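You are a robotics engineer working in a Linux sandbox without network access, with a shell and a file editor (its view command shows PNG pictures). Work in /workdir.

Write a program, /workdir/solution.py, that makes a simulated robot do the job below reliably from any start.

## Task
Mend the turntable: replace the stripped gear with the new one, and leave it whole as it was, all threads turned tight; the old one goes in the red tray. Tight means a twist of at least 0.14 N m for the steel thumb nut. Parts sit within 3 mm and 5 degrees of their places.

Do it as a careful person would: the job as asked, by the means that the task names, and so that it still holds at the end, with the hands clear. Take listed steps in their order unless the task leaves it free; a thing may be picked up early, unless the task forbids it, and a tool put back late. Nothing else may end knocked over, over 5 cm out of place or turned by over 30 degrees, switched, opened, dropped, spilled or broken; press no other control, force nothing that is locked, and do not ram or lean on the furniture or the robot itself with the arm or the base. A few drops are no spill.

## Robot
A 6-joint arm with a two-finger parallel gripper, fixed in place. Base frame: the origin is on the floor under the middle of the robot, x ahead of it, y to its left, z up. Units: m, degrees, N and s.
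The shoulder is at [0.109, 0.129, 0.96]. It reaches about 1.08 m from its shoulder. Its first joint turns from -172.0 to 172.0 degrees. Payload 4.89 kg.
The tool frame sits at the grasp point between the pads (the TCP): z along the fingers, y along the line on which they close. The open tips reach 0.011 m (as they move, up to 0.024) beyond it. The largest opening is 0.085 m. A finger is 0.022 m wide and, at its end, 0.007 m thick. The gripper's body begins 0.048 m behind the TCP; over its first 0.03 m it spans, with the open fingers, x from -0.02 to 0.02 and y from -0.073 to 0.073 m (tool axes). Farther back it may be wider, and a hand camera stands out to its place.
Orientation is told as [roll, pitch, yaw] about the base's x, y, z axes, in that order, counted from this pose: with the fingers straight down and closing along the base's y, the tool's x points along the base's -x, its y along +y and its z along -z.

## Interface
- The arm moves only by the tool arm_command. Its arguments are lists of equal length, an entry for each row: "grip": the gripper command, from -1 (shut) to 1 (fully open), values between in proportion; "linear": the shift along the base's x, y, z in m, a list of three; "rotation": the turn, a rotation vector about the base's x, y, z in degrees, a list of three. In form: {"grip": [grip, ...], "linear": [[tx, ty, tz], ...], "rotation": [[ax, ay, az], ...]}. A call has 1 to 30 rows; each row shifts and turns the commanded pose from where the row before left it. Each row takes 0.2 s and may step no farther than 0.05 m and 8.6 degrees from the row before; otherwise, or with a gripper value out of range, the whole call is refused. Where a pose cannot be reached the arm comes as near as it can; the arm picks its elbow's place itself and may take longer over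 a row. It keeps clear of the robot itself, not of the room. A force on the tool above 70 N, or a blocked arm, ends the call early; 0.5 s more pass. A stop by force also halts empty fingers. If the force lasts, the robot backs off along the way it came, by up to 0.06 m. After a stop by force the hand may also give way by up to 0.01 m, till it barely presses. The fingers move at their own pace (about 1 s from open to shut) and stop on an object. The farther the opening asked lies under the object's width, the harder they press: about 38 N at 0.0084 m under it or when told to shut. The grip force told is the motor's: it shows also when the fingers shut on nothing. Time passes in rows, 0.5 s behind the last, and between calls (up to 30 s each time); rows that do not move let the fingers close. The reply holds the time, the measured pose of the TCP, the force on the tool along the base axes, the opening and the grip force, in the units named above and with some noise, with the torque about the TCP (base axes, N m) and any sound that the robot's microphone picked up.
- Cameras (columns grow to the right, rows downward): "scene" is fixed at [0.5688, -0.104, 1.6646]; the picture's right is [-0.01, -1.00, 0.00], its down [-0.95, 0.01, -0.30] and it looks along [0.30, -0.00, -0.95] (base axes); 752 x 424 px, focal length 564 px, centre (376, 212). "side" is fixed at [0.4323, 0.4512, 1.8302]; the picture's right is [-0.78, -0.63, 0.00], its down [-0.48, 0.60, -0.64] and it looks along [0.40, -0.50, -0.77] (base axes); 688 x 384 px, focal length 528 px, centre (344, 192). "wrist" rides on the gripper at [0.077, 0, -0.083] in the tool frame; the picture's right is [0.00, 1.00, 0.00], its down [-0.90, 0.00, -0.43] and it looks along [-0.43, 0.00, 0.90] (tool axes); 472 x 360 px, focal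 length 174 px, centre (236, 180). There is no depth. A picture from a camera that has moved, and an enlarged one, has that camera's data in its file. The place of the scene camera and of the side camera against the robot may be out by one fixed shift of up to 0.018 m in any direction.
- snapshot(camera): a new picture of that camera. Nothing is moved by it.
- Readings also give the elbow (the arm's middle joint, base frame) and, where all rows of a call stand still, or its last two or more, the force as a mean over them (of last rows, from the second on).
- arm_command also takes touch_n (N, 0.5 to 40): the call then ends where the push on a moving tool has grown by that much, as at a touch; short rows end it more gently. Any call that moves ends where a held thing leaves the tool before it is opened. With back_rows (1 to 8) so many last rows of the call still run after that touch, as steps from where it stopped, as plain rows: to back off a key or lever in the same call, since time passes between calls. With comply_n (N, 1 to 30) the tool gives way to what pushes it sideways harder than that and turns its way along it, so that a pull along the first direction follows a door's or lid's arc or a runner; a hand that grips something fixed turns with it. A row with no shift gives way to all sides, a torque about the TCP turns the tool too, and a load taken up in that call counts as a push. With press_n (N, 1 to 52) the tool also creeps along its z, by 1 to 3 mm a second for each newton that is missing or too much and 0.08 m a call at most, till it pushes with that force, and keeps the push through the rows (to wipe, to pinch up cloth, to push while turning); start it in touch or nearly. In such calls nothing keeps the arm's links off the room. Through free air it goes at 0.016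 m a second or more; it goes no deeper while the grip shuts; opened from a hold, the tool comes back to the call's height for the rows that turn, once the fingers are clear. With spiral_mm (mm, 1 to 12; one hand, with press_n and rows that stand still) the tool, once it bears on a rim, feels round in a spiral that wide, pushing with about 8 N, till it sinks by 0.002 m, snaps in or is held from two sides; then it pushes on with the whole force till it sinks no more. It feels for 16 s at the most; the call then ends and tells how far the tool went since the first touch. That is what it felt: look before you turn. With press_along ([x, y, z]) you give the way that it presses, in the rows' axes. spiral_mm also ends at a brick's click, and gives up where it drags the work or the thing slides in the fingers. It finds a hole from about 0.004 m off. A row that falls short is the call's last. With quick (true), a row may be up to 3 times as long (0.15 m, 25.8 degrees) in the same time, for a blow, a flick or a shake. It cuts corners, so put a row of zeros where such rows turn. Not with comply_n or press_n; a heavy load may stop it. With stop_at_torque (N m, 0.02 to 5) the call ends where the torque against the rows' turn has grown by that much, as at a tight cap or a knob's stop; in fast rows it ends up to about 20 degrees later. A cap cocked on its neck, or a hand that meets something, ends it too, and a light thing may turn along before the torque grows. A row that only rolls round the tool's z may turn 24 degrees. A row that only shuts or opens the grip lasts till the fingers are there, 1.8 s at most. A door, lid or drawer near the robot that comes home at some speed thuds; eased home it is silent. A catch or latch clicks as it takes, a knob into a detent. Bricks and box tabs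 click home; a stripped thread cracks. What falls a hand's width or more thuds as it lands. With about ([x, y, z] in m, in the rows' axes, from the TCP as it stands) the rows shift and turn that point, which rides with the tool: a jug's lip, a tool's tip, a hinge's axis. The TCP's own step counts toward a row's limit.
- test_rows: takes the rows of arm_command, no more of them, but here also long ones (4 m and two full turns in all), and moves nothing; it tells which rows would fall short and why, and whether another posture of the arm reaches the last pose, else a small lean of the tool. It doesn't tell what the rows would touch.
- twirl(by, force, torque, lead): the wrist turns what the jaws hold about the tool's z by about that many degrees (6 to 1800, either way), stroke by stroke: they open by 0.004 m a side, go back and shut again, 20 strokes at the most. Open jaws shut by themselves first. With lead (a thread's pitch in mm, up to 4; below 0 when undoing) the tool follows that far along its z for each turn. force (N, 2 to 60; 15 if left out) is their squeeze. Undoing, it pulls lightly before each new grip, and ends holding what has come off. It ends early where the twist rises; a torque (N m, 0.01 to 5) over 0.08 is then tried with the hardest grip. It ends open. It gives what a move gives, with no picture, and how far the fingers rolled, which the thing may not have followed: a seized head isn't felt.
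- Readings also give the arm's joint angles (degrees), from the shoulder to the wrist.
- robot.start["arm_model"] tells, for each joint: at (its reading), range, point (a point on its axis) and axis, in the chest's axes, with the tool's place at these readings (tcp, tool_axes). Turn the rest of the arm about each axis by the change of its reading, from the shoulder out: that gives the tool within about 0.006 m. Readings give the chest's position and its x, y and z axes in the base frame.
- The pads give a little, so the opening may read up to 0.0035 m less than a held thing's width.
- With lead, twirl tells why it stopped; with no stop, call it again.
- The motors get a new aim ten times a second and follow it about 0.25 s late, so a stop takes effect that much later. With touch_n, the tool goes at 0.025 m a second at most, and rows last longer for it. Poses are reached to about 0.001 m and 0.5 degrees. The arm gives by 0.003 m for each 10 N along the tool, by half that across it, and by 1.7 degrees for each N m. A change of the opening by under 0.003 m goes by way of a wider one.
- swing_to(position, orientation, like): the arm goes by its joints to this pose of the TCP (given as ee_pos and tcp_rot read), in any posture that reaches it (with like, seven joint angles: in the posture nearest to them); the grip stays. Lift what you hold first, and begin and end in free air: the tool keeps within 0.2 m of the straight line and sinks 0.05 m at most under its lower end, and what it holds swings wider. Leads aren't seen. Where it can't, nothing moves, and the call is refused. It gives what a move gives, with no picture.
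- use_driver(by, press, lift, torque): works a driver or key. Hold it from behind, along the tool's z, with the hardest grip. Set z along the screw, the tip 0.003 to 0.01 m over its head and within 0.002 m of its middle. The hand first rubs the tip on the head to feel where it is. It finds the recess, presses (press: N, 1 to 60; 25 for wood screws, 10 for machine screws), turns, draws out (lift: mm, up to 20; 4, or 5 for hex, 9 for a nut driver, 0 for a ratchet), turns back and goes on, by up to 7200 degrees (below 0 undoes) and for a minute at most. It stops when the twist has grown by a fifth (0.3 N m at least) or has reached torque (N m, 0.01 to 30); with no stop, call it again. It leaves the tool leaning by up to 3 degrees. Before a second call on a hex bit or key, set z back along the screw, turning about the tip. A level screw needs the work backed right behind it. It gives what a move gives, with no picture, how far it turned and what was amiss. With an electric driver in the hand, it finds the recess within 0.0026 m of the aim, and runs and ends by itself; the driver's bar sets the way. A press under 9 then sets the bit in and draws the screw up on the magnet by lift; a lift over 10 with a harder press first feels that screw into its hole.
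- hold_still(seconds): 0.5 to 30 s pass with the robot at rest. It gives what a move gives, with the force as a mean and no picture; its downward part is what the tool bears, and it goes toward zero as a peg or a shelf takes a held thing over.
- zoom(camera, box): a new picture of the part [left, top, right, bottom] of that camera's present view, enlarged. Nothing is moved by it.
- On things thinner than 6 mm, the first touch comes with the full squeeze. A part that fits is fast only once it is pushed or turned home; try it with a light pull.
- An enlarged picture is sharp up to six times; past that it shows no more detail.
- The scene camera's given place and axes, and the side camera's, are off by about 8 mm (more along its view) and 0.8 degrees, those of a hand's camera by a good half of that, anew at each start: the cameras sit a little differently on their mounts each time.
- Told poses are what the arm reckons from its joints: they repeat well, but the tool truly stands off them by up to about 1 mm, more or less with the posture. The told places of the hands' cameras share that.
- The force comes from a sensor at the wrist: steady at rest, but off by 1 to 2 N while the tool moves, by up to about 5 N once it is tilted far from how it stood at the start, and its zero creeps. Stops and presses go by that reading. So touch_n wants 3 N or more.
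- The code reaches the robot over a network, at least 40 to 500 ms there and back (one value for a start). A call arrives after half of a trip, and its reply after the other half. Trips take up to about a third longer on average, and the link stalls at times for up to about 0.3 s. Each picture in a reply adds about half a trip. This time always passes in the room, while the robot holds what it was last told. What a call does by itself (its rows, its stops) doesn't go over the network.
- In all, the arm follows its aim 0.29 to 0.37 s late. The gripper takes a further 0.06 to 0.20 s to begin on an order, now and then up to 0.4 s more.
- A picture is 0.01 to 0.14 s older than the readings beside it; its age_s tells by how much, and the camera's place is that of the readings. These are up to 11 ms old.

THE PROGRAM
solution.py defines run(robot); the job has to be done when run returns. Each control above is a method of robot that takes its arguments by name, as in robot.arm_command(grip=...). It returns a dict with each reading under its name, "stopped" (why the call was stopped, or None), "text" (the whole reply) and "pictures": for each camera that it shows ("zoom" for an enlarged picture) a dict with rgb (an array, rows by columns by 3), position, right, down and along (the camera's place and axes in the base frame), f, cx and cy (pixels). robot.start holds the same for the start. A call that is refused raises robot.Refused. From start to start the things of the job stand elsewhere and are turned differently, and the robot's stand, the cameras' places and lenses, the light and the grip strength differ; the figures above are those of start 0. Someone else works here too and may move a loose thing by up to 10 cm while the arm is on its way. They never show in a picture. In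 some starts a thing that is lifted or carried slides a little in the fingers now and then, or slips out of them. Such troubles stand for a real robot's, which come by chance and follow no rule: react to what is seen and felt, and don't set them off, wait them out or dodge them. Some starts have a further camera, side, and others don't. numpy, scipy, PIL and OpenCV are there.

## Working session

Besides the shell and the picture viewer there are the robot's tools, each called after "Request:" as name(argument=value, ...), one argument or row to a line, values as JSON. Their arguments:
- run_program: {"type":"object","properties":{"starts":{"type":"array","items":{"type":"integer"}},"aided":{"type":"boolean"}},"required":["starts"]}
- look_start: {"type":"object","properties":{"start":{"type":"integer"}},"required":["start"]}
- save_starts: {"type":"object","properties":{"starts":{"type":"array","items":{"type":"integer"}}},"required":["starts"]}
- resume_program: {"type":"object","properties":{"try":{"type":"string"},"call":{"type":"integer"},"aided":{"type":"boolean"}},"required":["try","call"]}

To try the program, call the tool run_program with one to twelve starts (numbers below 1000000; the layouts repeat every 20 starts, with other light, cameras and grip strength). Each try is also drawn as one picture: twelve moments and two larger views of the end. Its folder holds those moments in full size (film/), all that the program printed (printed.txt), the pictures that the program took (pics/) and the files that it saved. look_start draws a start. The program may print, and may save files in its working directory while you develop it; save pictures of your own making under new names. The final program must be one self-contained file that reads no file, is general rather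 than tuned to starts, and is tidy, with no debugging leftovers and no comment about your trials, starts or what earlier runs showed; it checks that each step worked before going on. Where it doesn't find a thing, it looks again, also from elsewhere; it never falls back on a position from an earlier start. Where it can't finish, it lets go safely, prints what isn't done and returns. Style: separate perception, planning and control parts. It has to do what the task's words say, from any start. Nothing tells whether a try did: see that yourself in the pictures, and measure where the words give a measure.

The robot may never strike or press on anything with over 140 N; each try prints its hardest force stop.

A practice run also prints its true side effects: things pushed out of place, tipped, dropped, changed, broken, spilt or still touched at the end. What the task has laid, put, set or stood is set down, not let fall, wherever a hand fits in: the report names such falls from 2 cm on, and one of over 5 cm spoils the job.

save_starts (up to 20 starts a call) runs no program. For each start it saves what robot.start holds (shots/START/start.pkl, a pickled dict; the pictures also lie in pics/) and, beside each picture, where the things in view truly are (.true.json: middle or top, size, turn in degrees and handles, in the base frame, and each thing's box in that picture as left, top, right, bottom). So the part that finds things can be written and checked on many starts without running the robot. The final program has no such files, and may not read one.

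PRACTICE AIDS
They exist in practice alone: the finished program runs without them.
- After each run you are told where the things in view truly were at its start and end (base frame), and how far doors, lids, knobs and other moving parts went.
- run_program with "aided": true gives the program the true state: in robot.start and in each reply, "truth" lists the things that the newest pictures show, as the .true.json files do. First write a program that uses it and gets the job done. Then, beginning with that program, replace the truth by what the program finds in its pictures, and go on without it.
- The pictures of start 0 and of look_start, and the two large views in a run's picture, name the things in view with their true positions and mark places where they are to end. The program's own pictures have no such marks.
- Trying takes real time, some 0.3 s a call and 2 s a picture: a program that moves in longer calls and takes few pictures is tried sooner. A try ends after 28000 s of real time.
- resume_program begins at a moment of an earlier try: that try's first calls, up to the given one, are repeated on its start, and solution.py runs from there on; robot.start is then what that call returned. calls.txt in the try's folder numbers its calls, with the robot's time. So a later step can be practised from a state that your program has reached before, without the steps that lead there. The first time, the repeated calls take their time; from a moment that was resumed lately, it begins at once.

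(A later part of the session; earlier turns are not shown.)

```bash
cd /workdir && cat dev/src/2_* dev/src/3_*
```

```text
# ---------------------------------------------------------------- models
# Outlines are in mm. A thing's origin lies under its middle; the base's x points to the deck's end.

def rounds(*tiers):
    """Discs on one axis, each given as (diameter, low, high)."""
    return [Prism(circle(diameter), low, high) for diameter, low, high in tiers]


def corners(x, y):
    return itertools.product((-x, x), (-y, y))


@dataclass(frozen=True, eq=False)
class Thing:
    name: str
    shape: Shape
    period: float = 0.0         # the turn about its z after which it looks the same; 0 if it is round
    blur: float = 0.6 * MM      # detail finer than this (teeth, knurls) is not in the shape
    tilts: tuple = (0,)         # how it may lie after a fall
    two_sided: bool = False     # the same either way up

    @property
    def long(self):
        return self.shape.size[0] > 2 * self.shape.size[1]

    @property
    def least_share(self):
        """How many of its edges have to show for it to count as seen; teeth make edges ragged."""
        return 0.33 if self.blur >= TEETH else 0.42


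@dataclass(frozen=True, eq=False)
class Part(Thing):
    seat: Pose = None           # its place on the base
    entry: float = 0.0          # how far over the seat it is clear of pins and sockets
    width: float = 0.0          # across the band where it is gripped
    band: tuple = (0.0, 0.0)    # the heights over its foot between which it is gripped
    lying: float = 90.0         # its tilt when it lies on its side

    @property
    def tip_span(self):
        """The opening with which the finger tips press on it to drag it."""
        return (40 if self.long else 2) * MM


def make_part(name, prisms, along, level, entry, width, band, **more):
    return Part(name, Shape(*prisms), seat=Pose(np.array([along, 0, level]) * MM), entry=entry * MM,
                width=width * MM, band=(band[0] * MM, band[1] * MM), **more)


SHAFT, STUD, BLACK_PIN, BRASS_PIN, SOCKET = 37.4, 92.5, 3.4, -25.6, -49.6
TEETH = 1.0 * MM
THREAD_LENGTH, THREAD_PITCH = 6 * MM, 1 * MM

DECK = make_part('deck', [Prism(box(136, 30, corner=3), 0, 10.5), mark(circle(8.2), 0, 10),
                          mark(box(134, 16.6), None, 11.5), *[mark(box(135, 1.4, 0, y), None, 14) for y in (-5, 5)]],
                 SHAFT, 64, entry=11, width=30, band=(0, 11), period=180, tilts=(0, 14, 28, 180))
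DISC = make_part('index disc', rounds((49, 0, 8)) + [mark(circle(8.1), 0, 8)],
                 SHAFT, 56, entry=19, width=49, band=(0, 8), blur=TEETH, tilts=(0, 18, 90), two_sided=True)
MOTOR = make_part('motor', rounds((11, 0, 8), (23.5, 27, 50)) + [
    Prism(box(16, 16), 11, 19), Prism(box(28, 28, corner=3.5), 19, 27), mark(circle(6), None, 50)],
    SOCKET, 31, entry=20, width=24, band=(28, 50), period=90, lying=95, tilts=(0, 35, 75, 95, 115, 180))
NUT_COLLAR = Thing('collar', Shape(*rounds((14, 0, 2)), spacing=1.5), blur=0.4 * MM)
NUTS = [make_part(name, rounds((14, 0, 2), (22, 2, 11)) + [mark(circle(6.3), 0, 11)],
                  along, 50, entry=12, width=22, band=(2, 11), blur=0.8 * MM, tilts=(0, 25, 90, 155, 180))
        for name, along in (('thumb nut at the deck', STUD), ('thumb nut at the motor', -STUD))]
PLATE = make_part('bearing plate', [Prism(box(211, 56, corner=5), 0, 8)] + [mark(outline, 0, 8) for outline in (
    circle(6.5, STUD + 0.5), circle(6.5, 0.5 - STUD), circle(5.5, BLACK_PIN + 0.5), circle(5.5, BRASS_PIN + 0.5),
    circle(12.5, SHAFT + 0.5), box(16.5, 16.5, SOCKET + 0.5), box(35, 12, -10.5, 16), box(35, 12, -10.5, -16),
    box(16, 34, 67))],
    -0.5, 42, entry=33, width=56, band=(0, 8), period=360, tilts=(0, 12, 24))
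BRASS_GEAR = make_part('brass gear', rounds((15, 0, 10), (36.3, 10, 18), (11, 18, 19)) + [mark(circle(5), 0, 19)],
                       BRASS_PIN, 21, entry=28, width=35, band=(10, 18), blur=TEETH, tilts=(0, 20, 40, 90, 160, 180))
BLACK_GEAR = make_part('black gear', rounds((15, 0, 9.5), (45, 9.5, 17), (12, 17, 28)) + [mark(circle(5), 0, 28)],
                       BLACK_PIN, 12, entry=37, width=43, band=(9, 17), blur=TEETH, tilts=(0, 18, 33, 90, 145, 180))
OLD_GEAR, NEW_GEAR = (
    make_part(name, rounds((54, 0, 8), (12, 8, 43), (8, 43, 60)),
              SHAFT, 12, entry=22, width=12, band=(15, 44), blur=TEETH, lying=113, tilts=(0, 14, 28, 113))
    for name in ('stripped gear', 'new gear'))

TAKING_APART = [DECK, DISC, MOTOR, *NUTS, PLATE, BRASS_GEAR, BLACK_GEAR, OLD_GEAR]
BUILDING_UP = [NEW_GEAR, BLACK_GEAR, BRASS_GEAR, PLATE, *NUTS, MOTOR, DISC, DECK]

BASE = Thing('turntable', Shape(
    Prism(box(226, 90, corner=5), 0, 9.7),
    *[mark(circle(6, x, y), None, 10.3) for x, y in corners(104.4, 36.1)],
    *[Prism(circle(diameter, x), low, high) for x, diameter, low, high in (
        (STUD, 13.3, 9, 42), (-STUD, 13.3, 9, 42), (STUD, 5.2, 42, 60), (-STUD, 5.2, 42, 60),
        (BLACK_PIN, 4, 9, 48), (BRASS_PIN, 4, 9, 48), (BRASS_PIN, 9, 9, 21), (SHAFT, 4, 9, 32))]), period=180)
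REST = Thing('motor rest', Shape(Prism(box(48, 48, corner=3.5), 0, 21), mark(circle(21.8), None, 21)), period=90)
TRAY = Thing('red tray', Shape(
    Prism(box(103, 103, corner=6), 0, 4),
    *[Prism(box(*size, x, y), 4, 29.5) for size, x, y in (
        ((3, 100), 53.5, 0), ((3, 100), -53.5, 0), ((100, 3), 0, 53.5), ((100, 3), 0, -53.5))], spacing=5), period=90)
BENCH_HEIGHT = 0.75         # of a usual table; the first look starts from it, and a touch measures it
MOTOR_IN_REST, TRAY_FLOOR = 2 * MM, 4 * MM
MOTOR_CAP = Thing('motor cap', Shape(*rounds((23.5, -4, 0)), mark(circle(6), None, 0), spacing=1))

TURNTABLE_OUTLINE = Thing('turntable', Shape(
    BASE.shape.prisms[0],
    *[part.shape.prisms[index].moved(*part.seat.at[[0, 2]] / MM)
      for part, index in ((PLATE, 0), (DECK, 0), (DISC, 0), (MOTOR, 1), (NUTS[1], 0))], spacing=6), period=360)


@functools.lru_cache(maxsize=None)
def assembly(parts):
    """The base with these parts on their seats, as one thing."""
    prisms = [prism.moved(*part.seat.at[[0, 2]] / MM) for part in parts for prism in part.shape.prisms]
    return Thing('turntable', Shape(*BASE.shape.prisms, *prisms), period=360)


def turned_like(thing, pose, former):
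    """The same pose of a symmetric thing, named so that it is as upright and as like its former one as can be."""
    if thing.two_sided and pose.tilt > 90:
        pose = pose @ Pose(UP * thing.shape.size[2], turn('x', 180))
    spun = [pose @ Pose.upright(np.zeros(3), spin) for spin in np.arange(0, 360, thing.period or 2)]
    return min(spun, key=lambda option: angle_of(option.axes @ former.axes.T))


FINGERS_DOWN = np.diag([-1.0, 1.0, -1.0])
FULL_OPENING = 85 * MM
PAD_HALF = 11 * MM
CAMERA_MOUNT = Pose((0.077, 0, -0.083), turn('y', -25.5) @ turn('z', 90))


def tip_reach(width):
    """How far the finger tips reach beyond the TCP at this opening."""
    return math.sqrt(0.0575 ** 2 - (width / 2 - 0.0055) ** 2) - 0.0326


def hand(width):
    """The gripper with its camera, in the tool frame."""
    return _hand(round(width / MM))


@functools.lru_cache(maxsize=None)
def _hand(width):
    half, tip = width / 2, tip_reach(width * MM) / MM
    links = ((22, half, half + 7.5, tip - 38, tip), (20, half + 7, half + 15, tip - 50, tip - 14),
             (38, half + 4, half + 30, -60, tip - 38))
    fingers = [Prism(box(wide, outer - inner, 0, side * (inner + outer) / 2), low, high)
               for side in (-1, 1) for wide, inner, outer, low, high in links]
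    return Shape(*fingers, Prism(box(40, 146), -78, -60), Prism(box(40, 60), -78, -48),
                 Prism(circle(84), -200, -78), spacing=7)


CAMERA_BODY = CAMERA_MOUNT.out(Shape(Prism(box(50, 50), -30, 4), spacing=10).points)

UPPER_ARM_AND_FOREARM, WRIST_ASIDE, WRIST_LINK, WRIST_TO_TCP, WRIST_RADIUS = 0.817, 0.134, 0.1, 0.242, 0.06

# ---------------------------------------------------------------- perception

FAINT_CONTRAST = 0.08
DIRECTIONS = 8

# How far a fit may shift (m) along and turn (rad) about x, y and z.
ON_A_LEVEL = np.array([0.02, 0.02, 0.0, 0.0, 0.0, 0.2])
UPRIGHT = np.array([0.02, 0.02, 0.02, 0.0, 0.0, 0.2])
ANY_WAY = np.array([0.02, 0.02, 0.02, 0.2, 0.2, 0.2])
BETWEEN_PADS = np.array([0.005, 0.001, 0.02, 0.0, 0.2, 0.0])


class View:
    """A picture with its camera; 'screens' are the (shape, pose) pairs that may hide things in it."""

    def __init__(self, picture, camera=None, screens=()):
        self.rgb, self.f = picture['rgb'], picture['f']
        self.centre = np.array([picture['cx'], picture['cy']]) - 0.5
        self.camera = camera or told_camera(picture)
        self.screens = list(screens)
        self.heeded = np.ones(self.rgb.shape[:2], np.uint8)
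        self._slopes, self._nearness = {}, {}

    def project(self, points):
        local = self.camera.into(points)
        return self.centre + self.f * local[..., :2] / np.maximum(local[..., 2:], 1e-3)

    def point_at(self, pixel, z):
        """What a pixel shows, if it lies at that height."""
        ray = self.camera.axes @ np.r_[(pixel - self.centre) / self.f, 1.0]
        return self.camera.at + ray * (z - self.camera.at[2]) / min(ray[2], -0.05)

    def frames(self, pixels, border=2):
        return np.all((pixels > border) & (pixels < np.array(self.rgb.shape[1::-1]) - 1 - border), axis=-1)

    def pixel_size(self, point):
        return max(self.camera.into(point)[2], 0.02) / self.f

    def sigma(self, length, point):
        """A length at that point in pixels, in coarse steps so that results can be shared."""
        return 2 ** (round(2 * math.log2(max(length / self.pixel_size(point), 0.7))) / 2)

    def covered_by(self, screens):
        """The mask of the pixels that show any of these shapes."""
        height, width = self.rgb.shape[:2]
        pixels = np.mgrid[1.5:width:4, 1.5:height:4].T
        rays = np.dstack([(pixels - self.centre) / self.f, np.ones(pixels.shape[:2])])
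        far = self.camera.out(2.0 * rays.reshape(-1, 3))
        hidden = np.any([shape.hides(pose.into(far), pose.into(self.camera.at)) for shape, pose in screens], axis=0)
        mask = cv2.dilate(hidden.reshape(pixels.shape[:2]).astype(np.uint8), np.ones((3, 3)))
        return cv2.resize(mask, (width, height), interpolation=cv2.INTER_NEAREST) > 0

    def overlook(self, known):
        """Leaves out the hand, and the edges that known things account for."""
        self.heeded[self.covered_by(self.screens)] = 0
        for shape, pose in known:
            radius = max(2, round(1.8 * MM / self.pixel_size(pose.at)))
            for pixel in self.trace(shape, pose, known)[1]:
                cv2.circle(self.heeded, np.rint(pixel).astype(int), radius, 0, -1)
        self._slopes, self._nearness = {}, {}
        return self

    def slopes(self, sigma):
        """The structure tensor (xx, xy, yy) of the log colours, scaled to the contrast of a step."""
        if sigma not in self._slopes:
            shades = cv2.GaussianBlur(np.log(self.rgb.astype(np.float32) + 20), (0, 0), sigma)
            shades = 2 * shades - shades.mean(axis=2, keepdims=True)
            scale = math.sqrt(2 * np.pi * (sigma ** 2 + 0.8)) / 8
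            x, y = (cv2.Sobel(shades, cv2.CV_32F, dx, 1 - dx, scale=scale) for dx in (1, 0))
            self._slopes[sigma] = np.dstack([(a * b).mean(axis=2) * self.heeded for a, b in ((x, x), (x, y), (y, y))])
        return self._slopes[sigma]

    def nearness(self, sigma, spread):
        """For each direction and pixel: how much more like such an edge it is nearby than all around."""
        if (sigma, spread) not in self._nearness:
            disc = cv2.getStructuringElement(cv2.MORPH_ELLIPSE, (2 * int(spread / 2) + 1,) * 2)
            maps = []
            for angle in np.arange(DIRECTIONS) * np.pi / DIRECTIONS:
                _, quality = edge_quality(self.slopes(sigma), math.cos(angle), math.sin(angle))
                near = cv2.GaussianBlur(cv2.dilate(quality, disc), (0, 0), spread / 2)
                maps.append(near - cv2.blur(near, (int(12 * spread),) * 2))
            self._nearness[sigma, spread] = np.array(maps)
        return self._nearness[sigma, spread]

    def trace(self, shape, pose, screens):
        """The shape's edge points that show here: their places, their pixels, and normals in the picture."""
        chosen = shape.seen_from(pose.into(self.camera.at))
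        chosen = chosen[self.frames(self.project(pose.out(shape.points[chosen])))]
        for screen, place in screens:
            chosen = chosen[~screen.hides(place.into(pose.out(shape.points[chosen])), place.into(self.camera.at))]
        points = pose.out(shape.points[chosen])
        pixels = self.project(points)
        along = self.project(points + shape.steps[chosen] @ pose.axes.T) - pixels
        long_enough = np.linalg.norm(along, axis=1) * self.pixel_size(pose.at) > 0.35 * np.linalg.norm(
            shape.steps[chosen], axis=1)
        normals = unit(along)[:, ::-1] * (1, -1)
        return points[long_enough], pixels[long_enough], normals[long_enough]

    def match(self, thing, pose, screens, reach):
        """The edges in the picture that lie across from the thing's own, within reach."""
        points, pixels, normals = self.trace(thing.shape, pose, [*self.screens, *screens])
        middle = pose.out(thing.shape.middle)
        local = self.camera.into(points)
        sizes = local[:, 2:] / self.f
        across = np.column_stack([normals, -np.sum(normals * local[:, :2], axis=1) / local[:, 2]]) @ self.camera.axes.T
        count = math.ceil(reach / self.pixel_size(middle)) + 2
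        offsets = np.arange(-count, count + 1)
        line = (pixels[:, None] + offsets[:, None] * normals[:, None]).astype(np.float32)
        slopes = self.slopes(self.sigma(thing.blur, middle))
        slopes = cv2.remap(slopes, line, None, cv2.INTER_LINEAR) if len(line) else np.zeros((0, len(offsets), 3))
        strength, quality = edge_quality(slopes, normals[:, :1], normals[:, 1:])
        before, here, after = strength[:, :-2], strength[:, 1:-1], strength[:, 2:]
        peak = (here > before) & (here >= after)
        fine = np.where(peak, (after - before) / np.maximum(4 * here - 2 * before - 2 * after, 1e-12), 0.0)
        return Matches(np.hstack([across, np.cross(points - middle, across)]),
                       (offsets[1:-1] + fine) * sizes, quality[:, 1:-1] * peak, sizes)


def told_camera(picture):
    return Pose(picture['position'], np.column_stack([picture[key] for key in ('right', 'down', 'along')]))


def edge_quality(slopes, x, y):
    """The contrast across the normal (x, y), and from 0 to 1 how surely an edge with that normal is there."""
    xx, xy, yy = slopes[..., 0], slopes[..., 1], slopes[..., 2]
    across = np.maximum(x * x * xx + 2 * x * y * xy + y * y * yy, 0)
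    total = xx + yy + 1e-9
    return np.sqrt(across), (across / total) ** 3 * across / (across + FAINT_CONTRAST ** 2)


@dataclass
class Matches:
    """For each edge point: how it moves with the pose, and the offsets and qualities of edges near it."""
    rates: np.ndarray
    offsets: np.ndarray
    qualities: np.ndarray
    pixel_sizes: np.ndarray

    def likeness(self, step, spread):
        spread = np.maximum(spread, 0.6 * self.pixel_sizes)
        miss = self.offsets - (self.rates @ step)[:, None]
        return self.qualities * np.exp(-0.5 * (miss / spread) ** 2)


@dataclass
class Sighting:
    pose: Pose
    share: float    # of the edges that should show, how many do
    count: int      # how many edge points should show, in a view

    @property
    def evidence(self):
        return (self.share - 0.25) * math.sqrt(self.count)


def best_of(sightings):
    return max(sightings, key=lambda sighting: sighting.evidence)


def distinct(thing, sightings):
    """The first of the sightings at each place."""
    middles = [sighting.pose.out(thing.shape.middle) for sighting in sightings]
    return [sighting for index, sighting in enumerate(sightings)
            if all(apart(middles[index], earlier) > 20 * MM for earlier in middles[:index])]


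def surroundings(thing, pose, margin):
    """Points that span the thing and a margin round it."""
    return np.vstack([pose.out(thing.shape.corners) + shift for shift in grid(margin, margin)])


def judge(thing, pose, views, screens=()):
    """How well the pictures bear out that the thing is at this pose."""
    matches = [view.match(thing, pose, screens, 2 * MM) for view in views]
    likeness = np.concatenate([match.likeness(np.zeros(6), 0.7 * MM).max(axis=1) for match in matches])
    return Sighting(pose, likeness.sum() / (len(likeness) + 1), len(likeness) // len(views))


def fit(thing, pose, views, screens=(), slack=ANY_WAY, reach=4 * MM):
    """Draws the pose on to the edges within reach."""
    stiffness = np.diag(1 / np.maximum(slack, 1e-7) ** 2)
    if not thing.period:
        stiffness[3:, 3:] += 1e6 * np.outer(pose.axes[:, 2], pose.axes[:, 2])
    for spread in np.geomspace(reach / 2, 0.5 * MM, 5):
        matches = [view.match(thing, pose, screens, 3 * spread) for view in views]
        step = np.zeros(6)
        for _ in range(5):
            left, right = stiffness * (8 * spread) ** 2, np.zeros(6)
            for match in matches:
                pull = match.likeness(step, spread) * match.qualities
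                pull /= pull.sum(axis=1, keepdims=True) + 0.15
                left = left + (match.rates.T * pull.sum(axis=1)) @ match.rates
                right = right + match.rates.T @ np.sum(pull * match.offsets, axis=1)
            step = np.linalg.solve(left, right)
        middle = pose.out(thing.shape.middle) + step[:3]
        axes = Rotation.from_rotvec(step[3:]).as_matrix() @ pose.axes
        pose = Pose(middle - axes @ thing.shape.middle, axes)
    return judge(thing, pose, views, screens)


def grid(half_side, step, rises=(0.0,)):
    ticks = step * np.arange(-round(half_side / step), round(half_side / step) + 1)
    return np.array(list(itertools.product(ticks, ticks, rises)))


def slide(thing, guess, shifts, views, step):
    """Tries the guessed pose with each of the shifts: the best score, and its pose."""
    middle = guess.out(thing.shape.middle)
    score, weight = np.zeros(len(shifts)), 0
    for view in views:
        points, _, normals = view.trace(thing.shape, guess, ())
        every = max(1, round(len(points) / 60))
        points, normals = points[::every], normals[::every]
        maps = view.nearness(view.sigma(thing.blur, middle), view.sigma(step, middle))
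        way = np.rint(np.arctan2(normals[:, 1], normals[:, 0]) / np.pi * DIRECTIONS).astype(int) % DIRECTIONS
        x, y, z = (view.camera.into(points).T.astype(np.float32)[:, None]
                   + (shifts @ view.camera.axes).T.astype(np.float32)[..., None])
        column, row = ((view.f * side / np.maximum(z, MM) + float(centre) + 0.5).clip(0, size - 1).astype(np.int32)
                       for side, centre, size in zip((x, y), view.centre, maps.shape[:0:-1]))
        score += every * maps[way, row, column].sum(axis=1)
        weight += every * len(points)
    return score.max() / math.sqrt(weight + 20), guess.shifted(shifts[score.argmax()])


def attitudes(thing, tilts, step):
    """The ways that the thing can be turned with these tilts, about a step apart at its rim."""
    angle = math.degrees(1.5 * step / thing.shape.radius)
    for tilt in tilts:
        tilted = tilt % 180 != 0
        if thing.long:
            leans = [turn('y', tilt), turn('y', -tilt), turn('x', tilt), turn('x', -tilt)][:4 if tilted else 1]
            span, count = thing.period, thing.period / angle
        else:
            leans, span = [turn('y', tilt)], 360 if tilted else thing.period
            count = span / angle * (math.sin(math.radians(tilt)) if tilted else 1)
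        for yaw, lean in itertools.product(np.linspace(0, span, max(1, round(count)), endpoint=False), leans):
            yield turn('z', yaw) @ lean


def search(thing, views, patches, tilts=(0,), screens=(), slack=ANY_WAY, step=3 * MM, tries=12):
    """The likeliest sightings of a thing, best first.

    Each patch is (middle on the bench, half its side, the heights over it at which the thing may rest).
    """
    proposals = []
    for middle, half_side, rises in patches:
        shifts = grid(half_side, step, rises)
        for axes in attitudes(thing, tilts, step):
            origin = Pose(np.zeros(3), axes)
            guess = Pose(middle - at_height(origin.out(thing.shape.middle), thing.shape.lowest(origin)), axes)
            proposals.append(slide(thing, guess, shifts, views, step))
    chosen = []
    for _, pose in sorted(proposals, key=lambda proposal: -proposal[0]):
        alike = [other for other in chosen
                 if np.linalg.norm((other.at - pose.at) + (other.axes - pose.axes) @ thing.shape.middle) < 4 * step]
        if len(alike) < 4 and len(chosen) < tries:
            chosen.append(pose)
    sightings = [fit(thing, pose, views, screens, slack, 3 * step) for pose in chosen]
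    return sorted(sightings, key=lambda sighting: -sighting.evidence)


def look_up(thing, pose, view, screens):
    """The best sighting of a thing near a pose, at that pose's height."""
    _, nearby = slide(thing, pose, grid(18 * MM, 2 * MM), [view], 2 * MM)
    return best_of(fit(thing, guess, [view], screens, ON_A_LEVEL) for guess in (pose, nearby))


def right_way_round(nut, pose, views, screens):
    """A nut's edges fit nearly as well with its ends swapped; only the collar under it tells which is true."""
    def collar_shows(option):
        sighting = judge(NUT_COLLAR, option, views, [*screens, (nut.shape, option)])
        return (sighting.share - 0.16) * sighting.count

    return max((pose, pose @ Pose(UP * sum(nut.band), turn('x', 180))), key=collar_shows)


def check_grip(part, grip, view):
    """A held part's pose in the tool frame: 'grip' itself unless it has slid; None if it does not show there."""
    _, lower = slide(part, grip, np.outer(np.arange(-4, 25, 1.5) * MM, UP), [view], 1.5 * MM)
    sighting = best_of(fit(part, guess, [view], slack=BETWEEN_PADS) for guess in (grip, lower))
    if sighting.share < 0.7 * part.least_share:
        return None
    before, after = grip.out(part.shape.corners), sighting.pose.out(part.shape.corners)
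    across_view = np.linalg.norm(np.cross(after - before, unit(before - view.camera.at)), axis=1)
    return sighting.pose if across_view.mean() > 1.8 * MM else grip


def red_spots(view):
    """The middles, in pixels, of the red blobs in a picture."""
    red, green, blue = np.log(cv2.GaussianBlur(view.rgb.astype(np.float32), (0, 0), 1.0) + 10).transpose(2, 0, 1)
    redness = red - green - np.abs(green - blue)
    _, _, stats, middles = cv2.connectedComponentsWithStats((redness > 0.35).astype(np.uint8))
    return middles[1:][stats[1:, cv2.CC_STAT_AREA] >= 8]


def spot_turntable(view):
    """Sightings of the whole turntable in one picture, best first; each red blob is tried as the motor's cap."""
    cap, proposals = MOTOR.seat.out(UP * MOTOR.shape.size[2]), []
    for pixel in red_spots(view):
        spot = view.point_at(pixel, BENCH_HEIGHT + cap[2])
        deeper = view.point_at(pixel, BENCH_HEIGHT + cap[2] - 1.0) - spot
        shifts = np.vstack([grid(12 * MM, 3 * MM) + depth * deeper for depth in np.linspace(-0.06, 0.06, 5)])
        guesses = [Pose.upright(spot - turn('z', yaw) @ cap, yaw) for yaw in range(0, 360, 5)]
        proposals.append(max((slide(TURNTABLE_OUTLINE, guess, shifts, [view], 3 * MM) for guess in guesses),
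                             key=lambda proposal: proposal[0]))
    best = sorted(proposals, key=lambda proposal: -proposal[0])[:5]
    return sorted((fit(TURNTABLE_OUTLINE, pose, [view], slack=ON_A_LEVEL, reach=6 * MM) for _, pose in best),
                  key=lambda sighting: -sighting.evidence)


def solve_mount(shots, mount, cap, known_height=None):
    """How the camera sits on the hand, from pictures of the motor's cap taken from all round.

    Each shot is (picture, tool pose). Gives the mount, the cap's middle and the remaining error.
    """
    def mount_of(values):
        return mount @ Pose(values[:3], Rotation.from_rotvec(values[3:6]).as_matrix())

    def errors(values, seen):
        views = [View(picture, tool @ mount_of(values)) for picture, tool, _ in seen]
        misses = [(view.project(values[6:]) - pixel) * view.pixel_size(cap) for view, (*_, pixel) in zip(views, seen)]
        height = 0.0 if known_height is None else values[8] - known_height
        return np.r_[np.ravel(misses) / (0.1 * MM), values[:3] / (5 * MM), values[3:6] / 0.008, height / (0.1 * MM)]

    values = np.r_[np.zeros(6), cap]
    for half_side in (22 * MM, 4 * MM):
        seen = []
        for picture, tool in shots:
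            view = View(picture, tool @ mount_of(values))
            _, guess = slide(MOTOR_CAP, Pose(values[6:]), grid(half_side, MM, (-8 * MM, 0, 8 * MM)), [view], MM)
            sighting = fit(MOTOR_CAP, guess, [view], slack=UPRIGHT, reach=2 * MM)
            if sighting.share > 0.5:
                seen.append((picture, tool, view.project(sighting.pose.at)))
        if len(seen) < 5:
            return mount, cap, math.inf
        values = least_squares(errors, values, args=(seen,), x_scale=MM, loss='soft_l1', f_scale=2).x
    return mount_of(values), values[6:], np.abs(errors(values, seen)[:-7]).max() * 0.1 * MM


def bare_bench(view, base):
    """The mask of the pixels that have the colour of the bench round the base."""
    shades = np.log(cv2.GaussianBlur(view.rgb.astype(np.float32), (0, 0), 1.0) + 10)
    colour = np.dstack([shades[..., 0] - shades[..., 1], shades[..., 1] - shades[..., 2], shades[..., 1]])
    ring = view.project(base.out(Shape(Prism(box(290, 170), 0, 1), spacing=10).points))
    column, row = np.rint(ring[view.frames(ring)]).astype(int).T
    hand_shows = view.covered_by(view.screens)
    usual = np.median(colour[row, column][~hand_shows[row, column]], axis=0)
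    return (np.linalg.norm((colour - usual) / (0.11, 0.15, 0.7), axis=2) < 1) & ~hand_shows
```

```bash
cd /workdir && cat dev/src/4_*
```

```text
# ---------------------------------------------------------------- planning

MAP_CELLS = 1100
FINGER_SPARE = 14 * MM      # how much wider than the part the fingers open
TIP_GAP = 1.3 * MM          # how far the finger tips stay off what lies under the gripped band
PAD_EDGE = 1.5 * MM         # the rim of a pad, which is not counted on to hold
HOVER = 125 * MM            # the TCP's height over the bench for a close look
CARRY_GAP, CARRY_FLOOR = 14 * MM, 20 * MM
MOST_LEAN, MOST_PITCH = 62.0, 25.0
SEARCH_RADIUS = 120 * MM
PEEPING_WIDTH = 8 * MM      # the opening at which the fingers hide little


class Bench:
    """What is where on the bench, and height maps of it with cells of 1 mm."""

    def __init__(self, base):
        self.z = base.at[2]
        self.corner = base.at[:2] - MAP_CELLS * MM / 2
        self.poses = {BASE: base}
        self.mounted = list(TAKING_APART)
        self.missing = {}       # the things that are off the map, with their last known poses
        self.reserved = {}
        self.unknown = np.zeros((MAP_CELLS, MAP_CELLS), np.float32)

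    def pose_of(self, thing):
        return self.poses[BASE] @ thing.seat if thing in self.mounted else self.poses.get(thing)

    def model(self, thing):
        """What to look for: the base shows with all that is mounted on it."""
        return assembly(tuple(self.mounted)) if thing is BASE else thing

    def solids(self, without=None):
        things = self.poses if without is BASE else (*self.poses, *self.mounted)
        return [(thing.shape, self.pose_of(thing)) for thing in things if thing is not without]

    def lacks(self, thing):
        return thing in self.missing or self.pose_of(thing) is None

    def strike_off(self, thing):
        """Takes a thing off the map; the base keeps its last pose there, since the seats depend on it."""
        self.missing[thing] = self.pose_of(thing)
        self.mounted = [part for part in self.mounted if part is not thing]
        if thing is not BASE:
            self.poses.pop(thing, None)

    def enter(self, thing, pose):
        """Puts a thing on the map: squarely on its seat, its stud or its floor, if it is that near to it."""
        self.missing.pop(thing, None)
        if isinstance(thing, Part) and self._is_seated(thing, pose):
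            self.mounted.append(thing)
        elif thing in NUTS and self.stud_under(pose) is not None:
            self.poses[thing] = Pose.upright(at_height(self.stud_under(pose).at, pose.at[2]), pose.yaw)
        elif self.stands(thing, pose) or not isinstance(thing, Part):
            self.poses[thing] = Pose.upright(at_height(pose.at, self._floor(thing, pose.at)), pose.yaw)
        else:
            self.poses[thing] = pose

    def _is_seated(self, part, pose):
        off = (self.poses[BASE] @ part.seat).inverse() @ pose
        askew = part.long and max(abs(wrap(off.yaw, part.period)), off.tilt) > 2.5
        return np.linalg.norm(off.at) < 2.5 * MM and off.tilt < 5 and not askew

    def stud_under(self, pose):
        """The seat of the stud that a nut at this pose sits on; None if it sits on neither."""
        for seat in (self.poses[BASE] @ nut.seat for nut in NUTS):
            if apart(seat.at, pose.at) < 2.5 * MM and abs(seat.at[2] - pose.at[2]) < 9 * MM and pose.tilt < 12:
                return seat
        return None

    def _floor(self, thing, point):
        if isinstance(thing, Part) and TRAY in self.poses and np.abs(self.poses[TRAY].into(point)[:2]).max() < 52 * MM:
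            return self.z + TRAY_FLOOR
        if thing is MOTOR and REST in self.poses and apart(point, self.poses[REST].at) < 8 * MM:
            return self.z + MOTOR_IN_REST
        return self.z

    def stands(self, thing, pose):
        """Whether it is upright on the bench, in the tray or in its rest."""
        return pose.tilt < (3 if thing.long else 8) and abs(pose.at[2] - self._floor(thing, pose.at)) < 3 * MM

    def block(self, point, radius):
        """Notes that something unknown lies there."""
        cv2.circle(self.unknown, self.cells(point).tolist(), round(radius / MM), 30 * MM, -1)

    def set_height(self, z):
        self.poses = {thing: pose.shifted(UP * (z - self.z)) for thing, pose in self.poses.items()}
        self.z = z

    def cells(self, points):
        return np.rint((points[..., :2] - self.corner) / MM).astype(np.int32).clip(0, MAP_CELLS - 1)

    def height(self, relief, points):
        """The height that a map gives under each point."""
        cells = self.cells(points)
        return self.z + relief[cells[..., 1], cells[..., 0]]

    def relief(self, solids, margin):
        relief = np.zeros_like(self.unknown)
        for hull in sorted((pose.out(hull) for shape, pose in solids for hull in shape.hulls),
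                           key=lambda hull: hull[:, 2].max()):
            cv2.fillConvexPoly(relief, cv2.convexHull(self.cells(hull)), hull[:, 2].max() - self.z)
        return widened(relief, margin)

    def map_unknown(self, views):
        """Maps how high other things may stand: space is free where bare bench shows through it."""
        ticks, levels = np.arange(2.5, MAP_CELLS, 5) * MM, np.arange(0, 0.26, 0.015)
        z, y, x = np.meshgrid(levels + self.z, ticks + self.corner[1], ticks + self.corner[0], indexing='ij')
        free = np.zeros(z.shape, bool)
        for view in views:
            bare = bare_bench(view, self.poses[BASE])
            bare |= view.covered_by(self.solids()) & ~view.covered_by(view.screens)
            pixels = view.project(np.stack([x, y, z], axis=-1))
            framed = view.frames(pixels)
            column, row = np.rint(pixels[framed]).astype(int).T
            free[framed] |= bare[row, column]
        free[-1] = True
        heights = cv2.morphologyEx(levels[free.argmax(axis=0)].astype(np.float32), cv2.MORPH_OPEN, np.ones((2, 2)))
        self.unknown = cv2.resize(heights, self.unknown.shape, interpolation=cv2.INTER_NEAREST)

    def patches(self, thing, centre, radius, half_side=30 * MM):
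        """Squares of the bench round a place, each with the heights at which the thing may rest there."""
        relief = self.relief(self.solids(thing), half_side)
        for shift in grid(radius, 2 * half_side):
            middle = at_height(centre + shift, self.z)
            if np.linalg.norm(shift) <= radius + half_side / 2:
                top = self.height(relief, middle) - self.z
                yield middle, half_side, np.linspace(0, top, math.ceil(top / (9 * MM)) + 1)

    def has_room_for(self, thing, pose):
        """Whether the thing could be there, without being inside the bench or another thing."""
        points = pose.out(thing.shape.points)
        inside = points[:, 2] < self.z - 5 * MM
        for shape, place in self.solids(thing):
            inside |= shape.gap_to(place.into(points)) < 0.8 * MM
        return inside.mean() < 0.45


def widened(relief, margin):
    return cv2.dilate(relief, cv2.getStructuringElement(cv2.MORPH_ELLIPSE, (2 * round(margin / MM) + 1,) * 2))


class Reach:
    """Which tool poses the arm can take."""

    def __init__(self, start):
        self.shoulder = np.add(start['chest position'], start['arm_model']['point'][0])

    def heading(self, point):
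        """The first joint's angle that brings the wrist to a point."""
        distance = max(apart(point, self.shoulder), WRIST_ASIDE)
        return bearing(point - self.shoulder) - math.degrees(math.asin(WRIST_ASIDE / distance))

    def wrist(self, tool):
        """The middles of the three wrist joints, from the tool back; None if the pose is out of reach."""
        last = tool.out(-UP * WRIST_TO_TCP)
        aside = turn('z', self.heading(last))[:, 1]
        link = unit(np.cross(tool.axes[:, 2], aside))
        joints = np.array([last, last - WRIST_LINK * link, last - WRIST_LINK * link - WRIST_ASIDE * aside])
        stretch = np.linalg.norm(joints[2] - self.shoulder)
        untwisted = -tool.axes[:, 0] @ link > math.cos(math.radians(166))
        return joints if 0.25 < stretch < UPPER_ARM_AND_FOREARM - 6 * MM and untwisted else None

    def twist_and_lean(self, tool):
        """A tool's axes as a turn about the upright, within the last joint's range, and a lean after it."""
        axis = np.cross(-UP, tool.axes[:, 2])
        lean = unit(axis) * math.acos(np.clip(-tool.axes[2, 2], -1, 1))
        yaw = Pose(tool.at, Rotation.from_rotvec(-lean).as_matrix() @ tool.axes).yaw
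        heading = self.heading(tool.at)
        return heading + wrap(yaw - heading), lean


def lean_of(tool):
    return 180.0 - tool.tilt


def fingers_down(at, yaw):
    return Pose(at, turn('z', yaw) @ FINGERS_DOWN)


@dataclass
class Transfer:
    """A way to move a part: where the tool takes it, how it sits in the hand, where it is to end."""
    pick: Pose
    grip: Pose
    target: Pose
    cost: float


@dataclass
class Drag:
    """A way to slide a part over the bench: where the tool presses on it, and the shift."""
    tool: Pose
    shift: np.ndarray


class Planner:
    """Plans for moving one thing among all the others as they stand now."""

    def __init__(self, bench, reach, thing=None):
        self.bench, self.reach, self.thing = bench, reach, thing
        astray = [(other.shape, pose) for other, pose in bench.missing.items() if other is not thing]
        self.tight = bench.relief(bench.solids(thing) + astray, 2 * MM)
        self.usual_yaw = bench.poses[BASE].yaw + 180.0

    def roomy(self):
        return widened(self.tight, 10 * MM)

    def taken(self):
        return np.maximum(self.roomy, widened(self.bench.unknown, 22 * MM))

    def depth(self, relief, points):
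        """How far the points would have to rise to be clear of a height map."""
        return np.max(self.bench.height(relief, points) - points[:, 2])

    def awkwardness(self, tool, width, caution=100):
        """A cost of the hand being there, infinite if it cannot be; 'caution' weighs being in unknown space."""
        joints = self.reach.wrist(tool)
        if joints is None or self.reach.wrist(Pose(at_height(tool.at, self.bench.z + HOVER), tool.axes)) is None:
            return math.inf
        fingers = tool.out(finger_points(width))
        bulk = np.vstack([tool.out(CAMERA_BODY), joints - UP * WRIST_RADIUS])
        if self.depth(self.tight, fingers) > -0.5 * MM or self.depth(self.roomy, bulk) > -4 * MM:
            return math.inf
        points = np.vstack([fingers, bulk])
        in_unknown = np.clip(self.bench.height(self.bench.unknown, points) - points[:, 2], 0, 30 * MM) / (30 * MM)
        near_things = self.bench.height(self.roomy, fingers) > fingers[:, 2]
        yaw, _ = self.reach.twist_and_lean(tool)
        return (caution * in_unknown.mean() + 30 * near_things.mean() + lean_of(tool) / 10
                + abs(wrap(yaw - self.usual_yaw)) / 60)

    def grasps(self, pose, most_pitch):
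        """The (cost, tool pose) of the ways to grip the part where it is, cheapest first."""
        part, options = self.thing, []
        if part.long:
            frames = [pose.axes @ turn('z', spin) for spin in (0, 180)]
        else:
            level = turn('z', bearing(pose.axes[:, 2]) if pose.tilt > 1 else self.usual_yaw) @ turn('y', pose.tilt)
            frames = [level @ turn('z', spin) for spin in range(0, 360, 15 if pose.tilt < 45 or pose.tilt > 135 else 180)]
        for frame, pitch in itertools.product(frames, range(-180, 180, 5)):
            axes = frame @ turn('y', pitch) @ FINGERS_DOWN
            if abs(pitch) <= most_pitch and -axes[2, 2] > math.cos(math.radians(MOST_LEAN)):
                tool = self._grasp(pose, axes, pitch)
                cost = math.inf if tool is None else self.awkwardness(tool, part.width) + abs(pitch) / 4
                if cost < math.inf:
                    options.append((cost, tool))
        return sorted(options, key=lambda option: option[0])

    def _grasp(self, pose, axes, pitch):
        """The tool with these axes, as deep round the part's band as there is room; None if it hardly holds."""
        part, (low, high) = self.thing, self.thing.band
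        cos, sin = math.cos(math.radians(pitch)), math.sin(math.radians(pitch))
        beyond = TIP_GAP + PAD_HALF * (abs(cos) + abs(sin))
        level = low + beyond if cos > 0.3 else high - beyond if cos < -0.3 else (low + high) / 2
        tip = tip_reach(part.width)
        tool = Pose(pose.out(UP * level) - axes[:, 2] * (tip - PAD_HALF), axes)
        tool = tool.shifted(UP * max(0.0, self.depth(self.tight, tool.out(finger_points(part.width))) + MM))
        x, _, z = tool.into(pose.out(np.outer(np.arange(low, high, 0.5 * MM), UP))).T
        between_pads = (np.abs(x) < PAD_HALF - PAD_EDGE) & (z < tip - PAD_EDGE) & (z > tip - 35 * MM)
        return tool if between_pads.sum() * 0.5 * MM >= 3 * MM else None

    def transfer(self, pose, targets, most_pitch):
        """The cheapest way from a pose to one of the (cost, pose) targets; None if there is none."""
        best = None
        for cost, pick in self.grasps(pose, most_pitch) if targets else ():
            grip = pick.inverse() @ pose
            extra, target = self.best_target(grip, targets, best.cost - cost if best else math.inf)
            if target is not None:
                best = Transfer(pick, grip, target, cost + extra)
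        return best

    def best_target(self, grip, targets, limit=math.inf):
        """The cost and the pose of the cheapest target for a part held so; no pose if none is under the limit."""
        best = None
        for cost, target in targets:
            tool = target @ grip.inverse()
            if cost < limit and lean_of(tool) <= MOST_LEAN:
                cost += self.awkwardness(tool, self.thing.width)
                if cost < limit:
                    best, limit = target, cost
        return limit, best

    def turnings(self, place, period):
        """A place turned about the upright by all multiples of the period, with a cost for the turn."""
        turns = sorted(wrap(np.arange(0, 360, period or 15)), key=abs)
        return [(abs(angle) / 45, Pose(place.at, turn('z', angle) @ place.axes)) for angle in turns]

    def free_spots(self, size, near, sparing=()):
        """Bare places in reach for a rectangle that lies along the base, nearest first."""
        bench, base = self.bench, self.bench.poses[BASE]
        taken = np.maximum(self.taken, bench.relief(sparing, 12 * MM))
        along, across = (np.linspace(-side / 2, side / 2, math.ceil(side / (8 * MM)) + 1) for side in size)
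        footprint = np.array(list(itertools.product(along, across, [0.0]))) @ base.axes.T
        spots = at_height(base.at, bench.z) + grid(0.42, 10 * MM) @ base.axes.T
        spots = spots[np.all(bench.height(taken, spots[:, None] + footprint) <= bench.z + MM, axis=1)]
        spots = [spot for spot in spots if self.reach.wrist(fingers_down(spot + UP * 0.17, self.usual_yaw)) is not None]
        return sorted(spots, key=lambda spot: apart(spot, near))

    def parking_place(self, near):
        """An upright place with room for the part and the fingers round it; if it can be, none kept for another."""
        size = self.thing.shape.size[:2]
        kept = [(part.shape, pose) for part, pose in self.bench.reserved.items() if part is not self.thing]
        spots = self.free_spots(size + (10 * MM, 50 * MM), near, kept) or self.free_spots(size + (0, 30 * MM), near)
        if not spots:
            raise Trouble(f'there is no free place on the bench for the {self.thing.name}')
        return Pose(spots[0], self.bench.poses[BASE].axes)

    def remedy(self, pose):
        """A transfer or a drag that brings a fallen or hemmed-in part a step nearer to standing free; else None."""
        part = self.thing
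        if pose.tilt < 45:
            places = self.turnings(self.parking_place(pose.at), 180 if part.long else 0)
            return self.transfer(pose, places, MOST_PITCH) or self._drag(pose) or self.transfer(pose, places, MOST_LEAN)
        if part.long:
            return None
        spots = self._scattered(self.free_spots((25 * MM, 25 * MM), pose.out(part.shape.middle)))
        return self._turn_over(pose, spots) or self._lay_ready(pose, spots) or self._drag(pose)

    def _turn_over(self, pose, spots):
        """Stands a lying part up, or lays one that is upside down on its side."""
        targets = self._restings(pose, spots, range(0, 360, 30), 0.0 if pose.tilt < 135 else self.thing.lying)
        return self.transfer(pose, [(10 * apart(spot, pose.at), target) for spot, target in targets], 180)

    def _lay_ready(self, pose, spots):
        """Moves the part, lying as it is, to where the hand has the most room to turn it over."""
        flipped, targets = pose.tilt >= 135, []
        yaws = [0] if flipped else range(-135, 180, 45)
        for spot, target in self._restings(pose, spots, yaws, 180.0 if flipped else self.thing.lying):
            next_step = self._turn_over(target, [spot])
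            if next_step:
                targets += [(3 * next_step.cost + cost, turned) for cost, turned in
                            self.turnings(target, 30 if flipped else 360)]
        return self.transfer(pose, sorted(targets, key=lambda target: target[0]), 180)

    def _restings(self, pose, spots, yaws, tilt):
        """The (spot, pose) where the part has room, tilted toward a yaw and turned about its axis as it is now."""
        shape = self.thing.shape
        own = (turn('z', bearing(pose.axes[:, 2])) @ turn('y', pose.tilt)).T @ pose.axes
        for spot, yaw in itertools.product(spots, yaws):
            origin = Pose(np.zeros(3), turn('z', yaw) @ turn('y', tilt) @ own)
            target = origin.shifted(spot - at_height(origin.out(shape.middle), shape.lowest(origin)))
            if self.bench.height(self.taken, target.out(shape.corners)).max() <= self.bench.z + MM:
                yield spot, target

    @staticmethod
    def _scattered(spots, spacing=40 * MM, most=30):
        chosen = []
        for spot in spots:
            if len(chosen) < most and all(apart(spot, other) > spacing for other in chosen):
                chosen.append(spot)
        return chosen

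    def _drag(self, pose):
        """The shortest clear slide over the bench to where the part can be gripped."""
        part, bench = self.thing, self.bench
        relief, points = np.maximum(self.tight, bench.unknown), pose.out(part.shape.points)
        points = points[bench.height(relief, points) < points[:, 2] + 2 * MM]
        flat, most_pitch = (Pose.upright(pose.at, pose.yaw), 0) if pose.tilt < 45 else (pose, 180)
        flat = flat.shifted(UP * (bench.z - part.shape.lowest(flat)))
        for distance, heading in itertools.product(np.arange(25, 170, 15) * MM, self.usual_yaw + np.arange(0, 360, 15)):
            shift = distance * turn('z', heading)[:, 0]
            way = np.linspace(np.zeros(3), shift, math.ceil(distance / (4 * MM)))
            nearly = flat.shifted(0.65 * shift)
            if (self.depth(relief, np.vstack(way[:, None] + points)) < 2 * MM
                    and self.depth(self.tight, nearly.out(part.shape.points)) < MM
                    and all(self.grasps(end, most_pitch) for end in (nearly, flat.shifted(shift)))):
                tool = self._presser(pose, way[::3])
                if tool is not None:
                    return Drag(tool, shift)
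        return None

    def _presser(self, pose, way):
        """The upright tool with its finger tips on the part, turned so that it has room all along the way."""
        part, middle = self.thing, pose.out(self.thing.shape.middle)
        top = middle[2] + part.shape.size[2] / 2 if part.long else part.shape.highest(pose)
        tools = [fingers_down(at_height(middle, top + tip_reach(part.tip_span)), pose.yaw + 90 + spin)
                 for spin in range(0, 360, 180 if part.long else 30)]
        costs = [max(self.awkwardness(tool.shifted(shift), part.tip_span) for shift in way) for tool in tools]
        return tools[np.argmin(costs)] if min(costs) < math.inf else None

    def search_places(self, near):
        """The middles of the stretches of bench in which to search, nearest first."""
        bench = self.bench
        places = sorted(at_height(near, bench.z) + grid(0.54, 1.5 * SEARCH_RADIUS), key=lambda place: apart(place, near))
        return [place for place in places
                if np.mean(bench.height(bench.unknown, place + grid(0.09, 0.01)) <= bench.z) > 0.15]

    def viewpoints(self, points, height, count):
        """Tool poses, turned well apart, from which the hand's camera sees the points."""
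        middle = at_height(points.mean(axis=0), self.bench.z + height)
        inward = unit(at_height(self.reach.shoulder - middle, 0))
        options = []
        for yaw, back in itertools.product(self.usual_yaw + np.arange(0, 360, 30), np.arange(0, 0.2, 0.03)):
            tool = fingers_down(middle + back * inward, yaw)
            hidden = hand(PEEPING_WIDTH).hides(tool.into(points), CAMERA_MOUNT.at).mean()
            options.append((self.awkwardness(tool, PEEPING_WIDTH, caution=5000) + 100 * back + 12 * hidden, yaw, tool))
        chosen = []
        for cost, yaw, tool in sorted(options, key=lambda option: option[0]):
            if cost < math.inf and all(abs(wrap(yaw - tool.yaw)) > 75 for tool in chosen):
                chosen.append(tool)
        return chosen[:count]

    def route(self, start, end, points):
        """Tool poses from one to another that keep the points, which ride with the tool, over everything."""
        (yaw, lean), (end_yaw, end_lean) = self.reach.twist_and_lean(start), self.reach.twist_and_lean(end)
        turning = abs(end_yaw - yaw) + math.degrees(np.linalg.norm(end_lean - lean))
        count = math.ceil(max(apart(start.at, end.at) / (22 * MM), turning / 8.2, 1))
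        poses = [Pose(start.at + share * (end.at - start.at),
                      Rotation.from_rotvec(lean + share * (end_lean - lean)).as_matrix()
                      @ turn('z', yaw + share * (end_yaw - yaw)) @ FINGERS_DOWN)
                 for share in np.linspace(0, 1, count + 1)]
        others = np.clip(self.bench.unknown, CARRY_FLOOR, 45 * MM)
        relief = widened(np.maximum(self.tight, others), 12 * MM)
        least = [pose.at[2] + self.depth(relief, pose.out(points)) + CARRY_GAP for pose in poses]
        least = maximum_filter1d(least, 3)
        heights = np.minimum(np.maximum.accumulate(least), np.maximum.accumulate(least[::-1])[::-1])
        return [Pose(at_height(pose.at, max(pose.at[2], z)), pose.axes) for pose, z in zip(poses, heights)]


@functools.lru_cache(maxsize=None)
def finger_points(width):
    """Points of the gripper, both shut on a part this wide and open round it."""
    return np.vstack([hand(width).points, hand(min(width + FINGER_SPARE, FULL_OPENING)).points])
```

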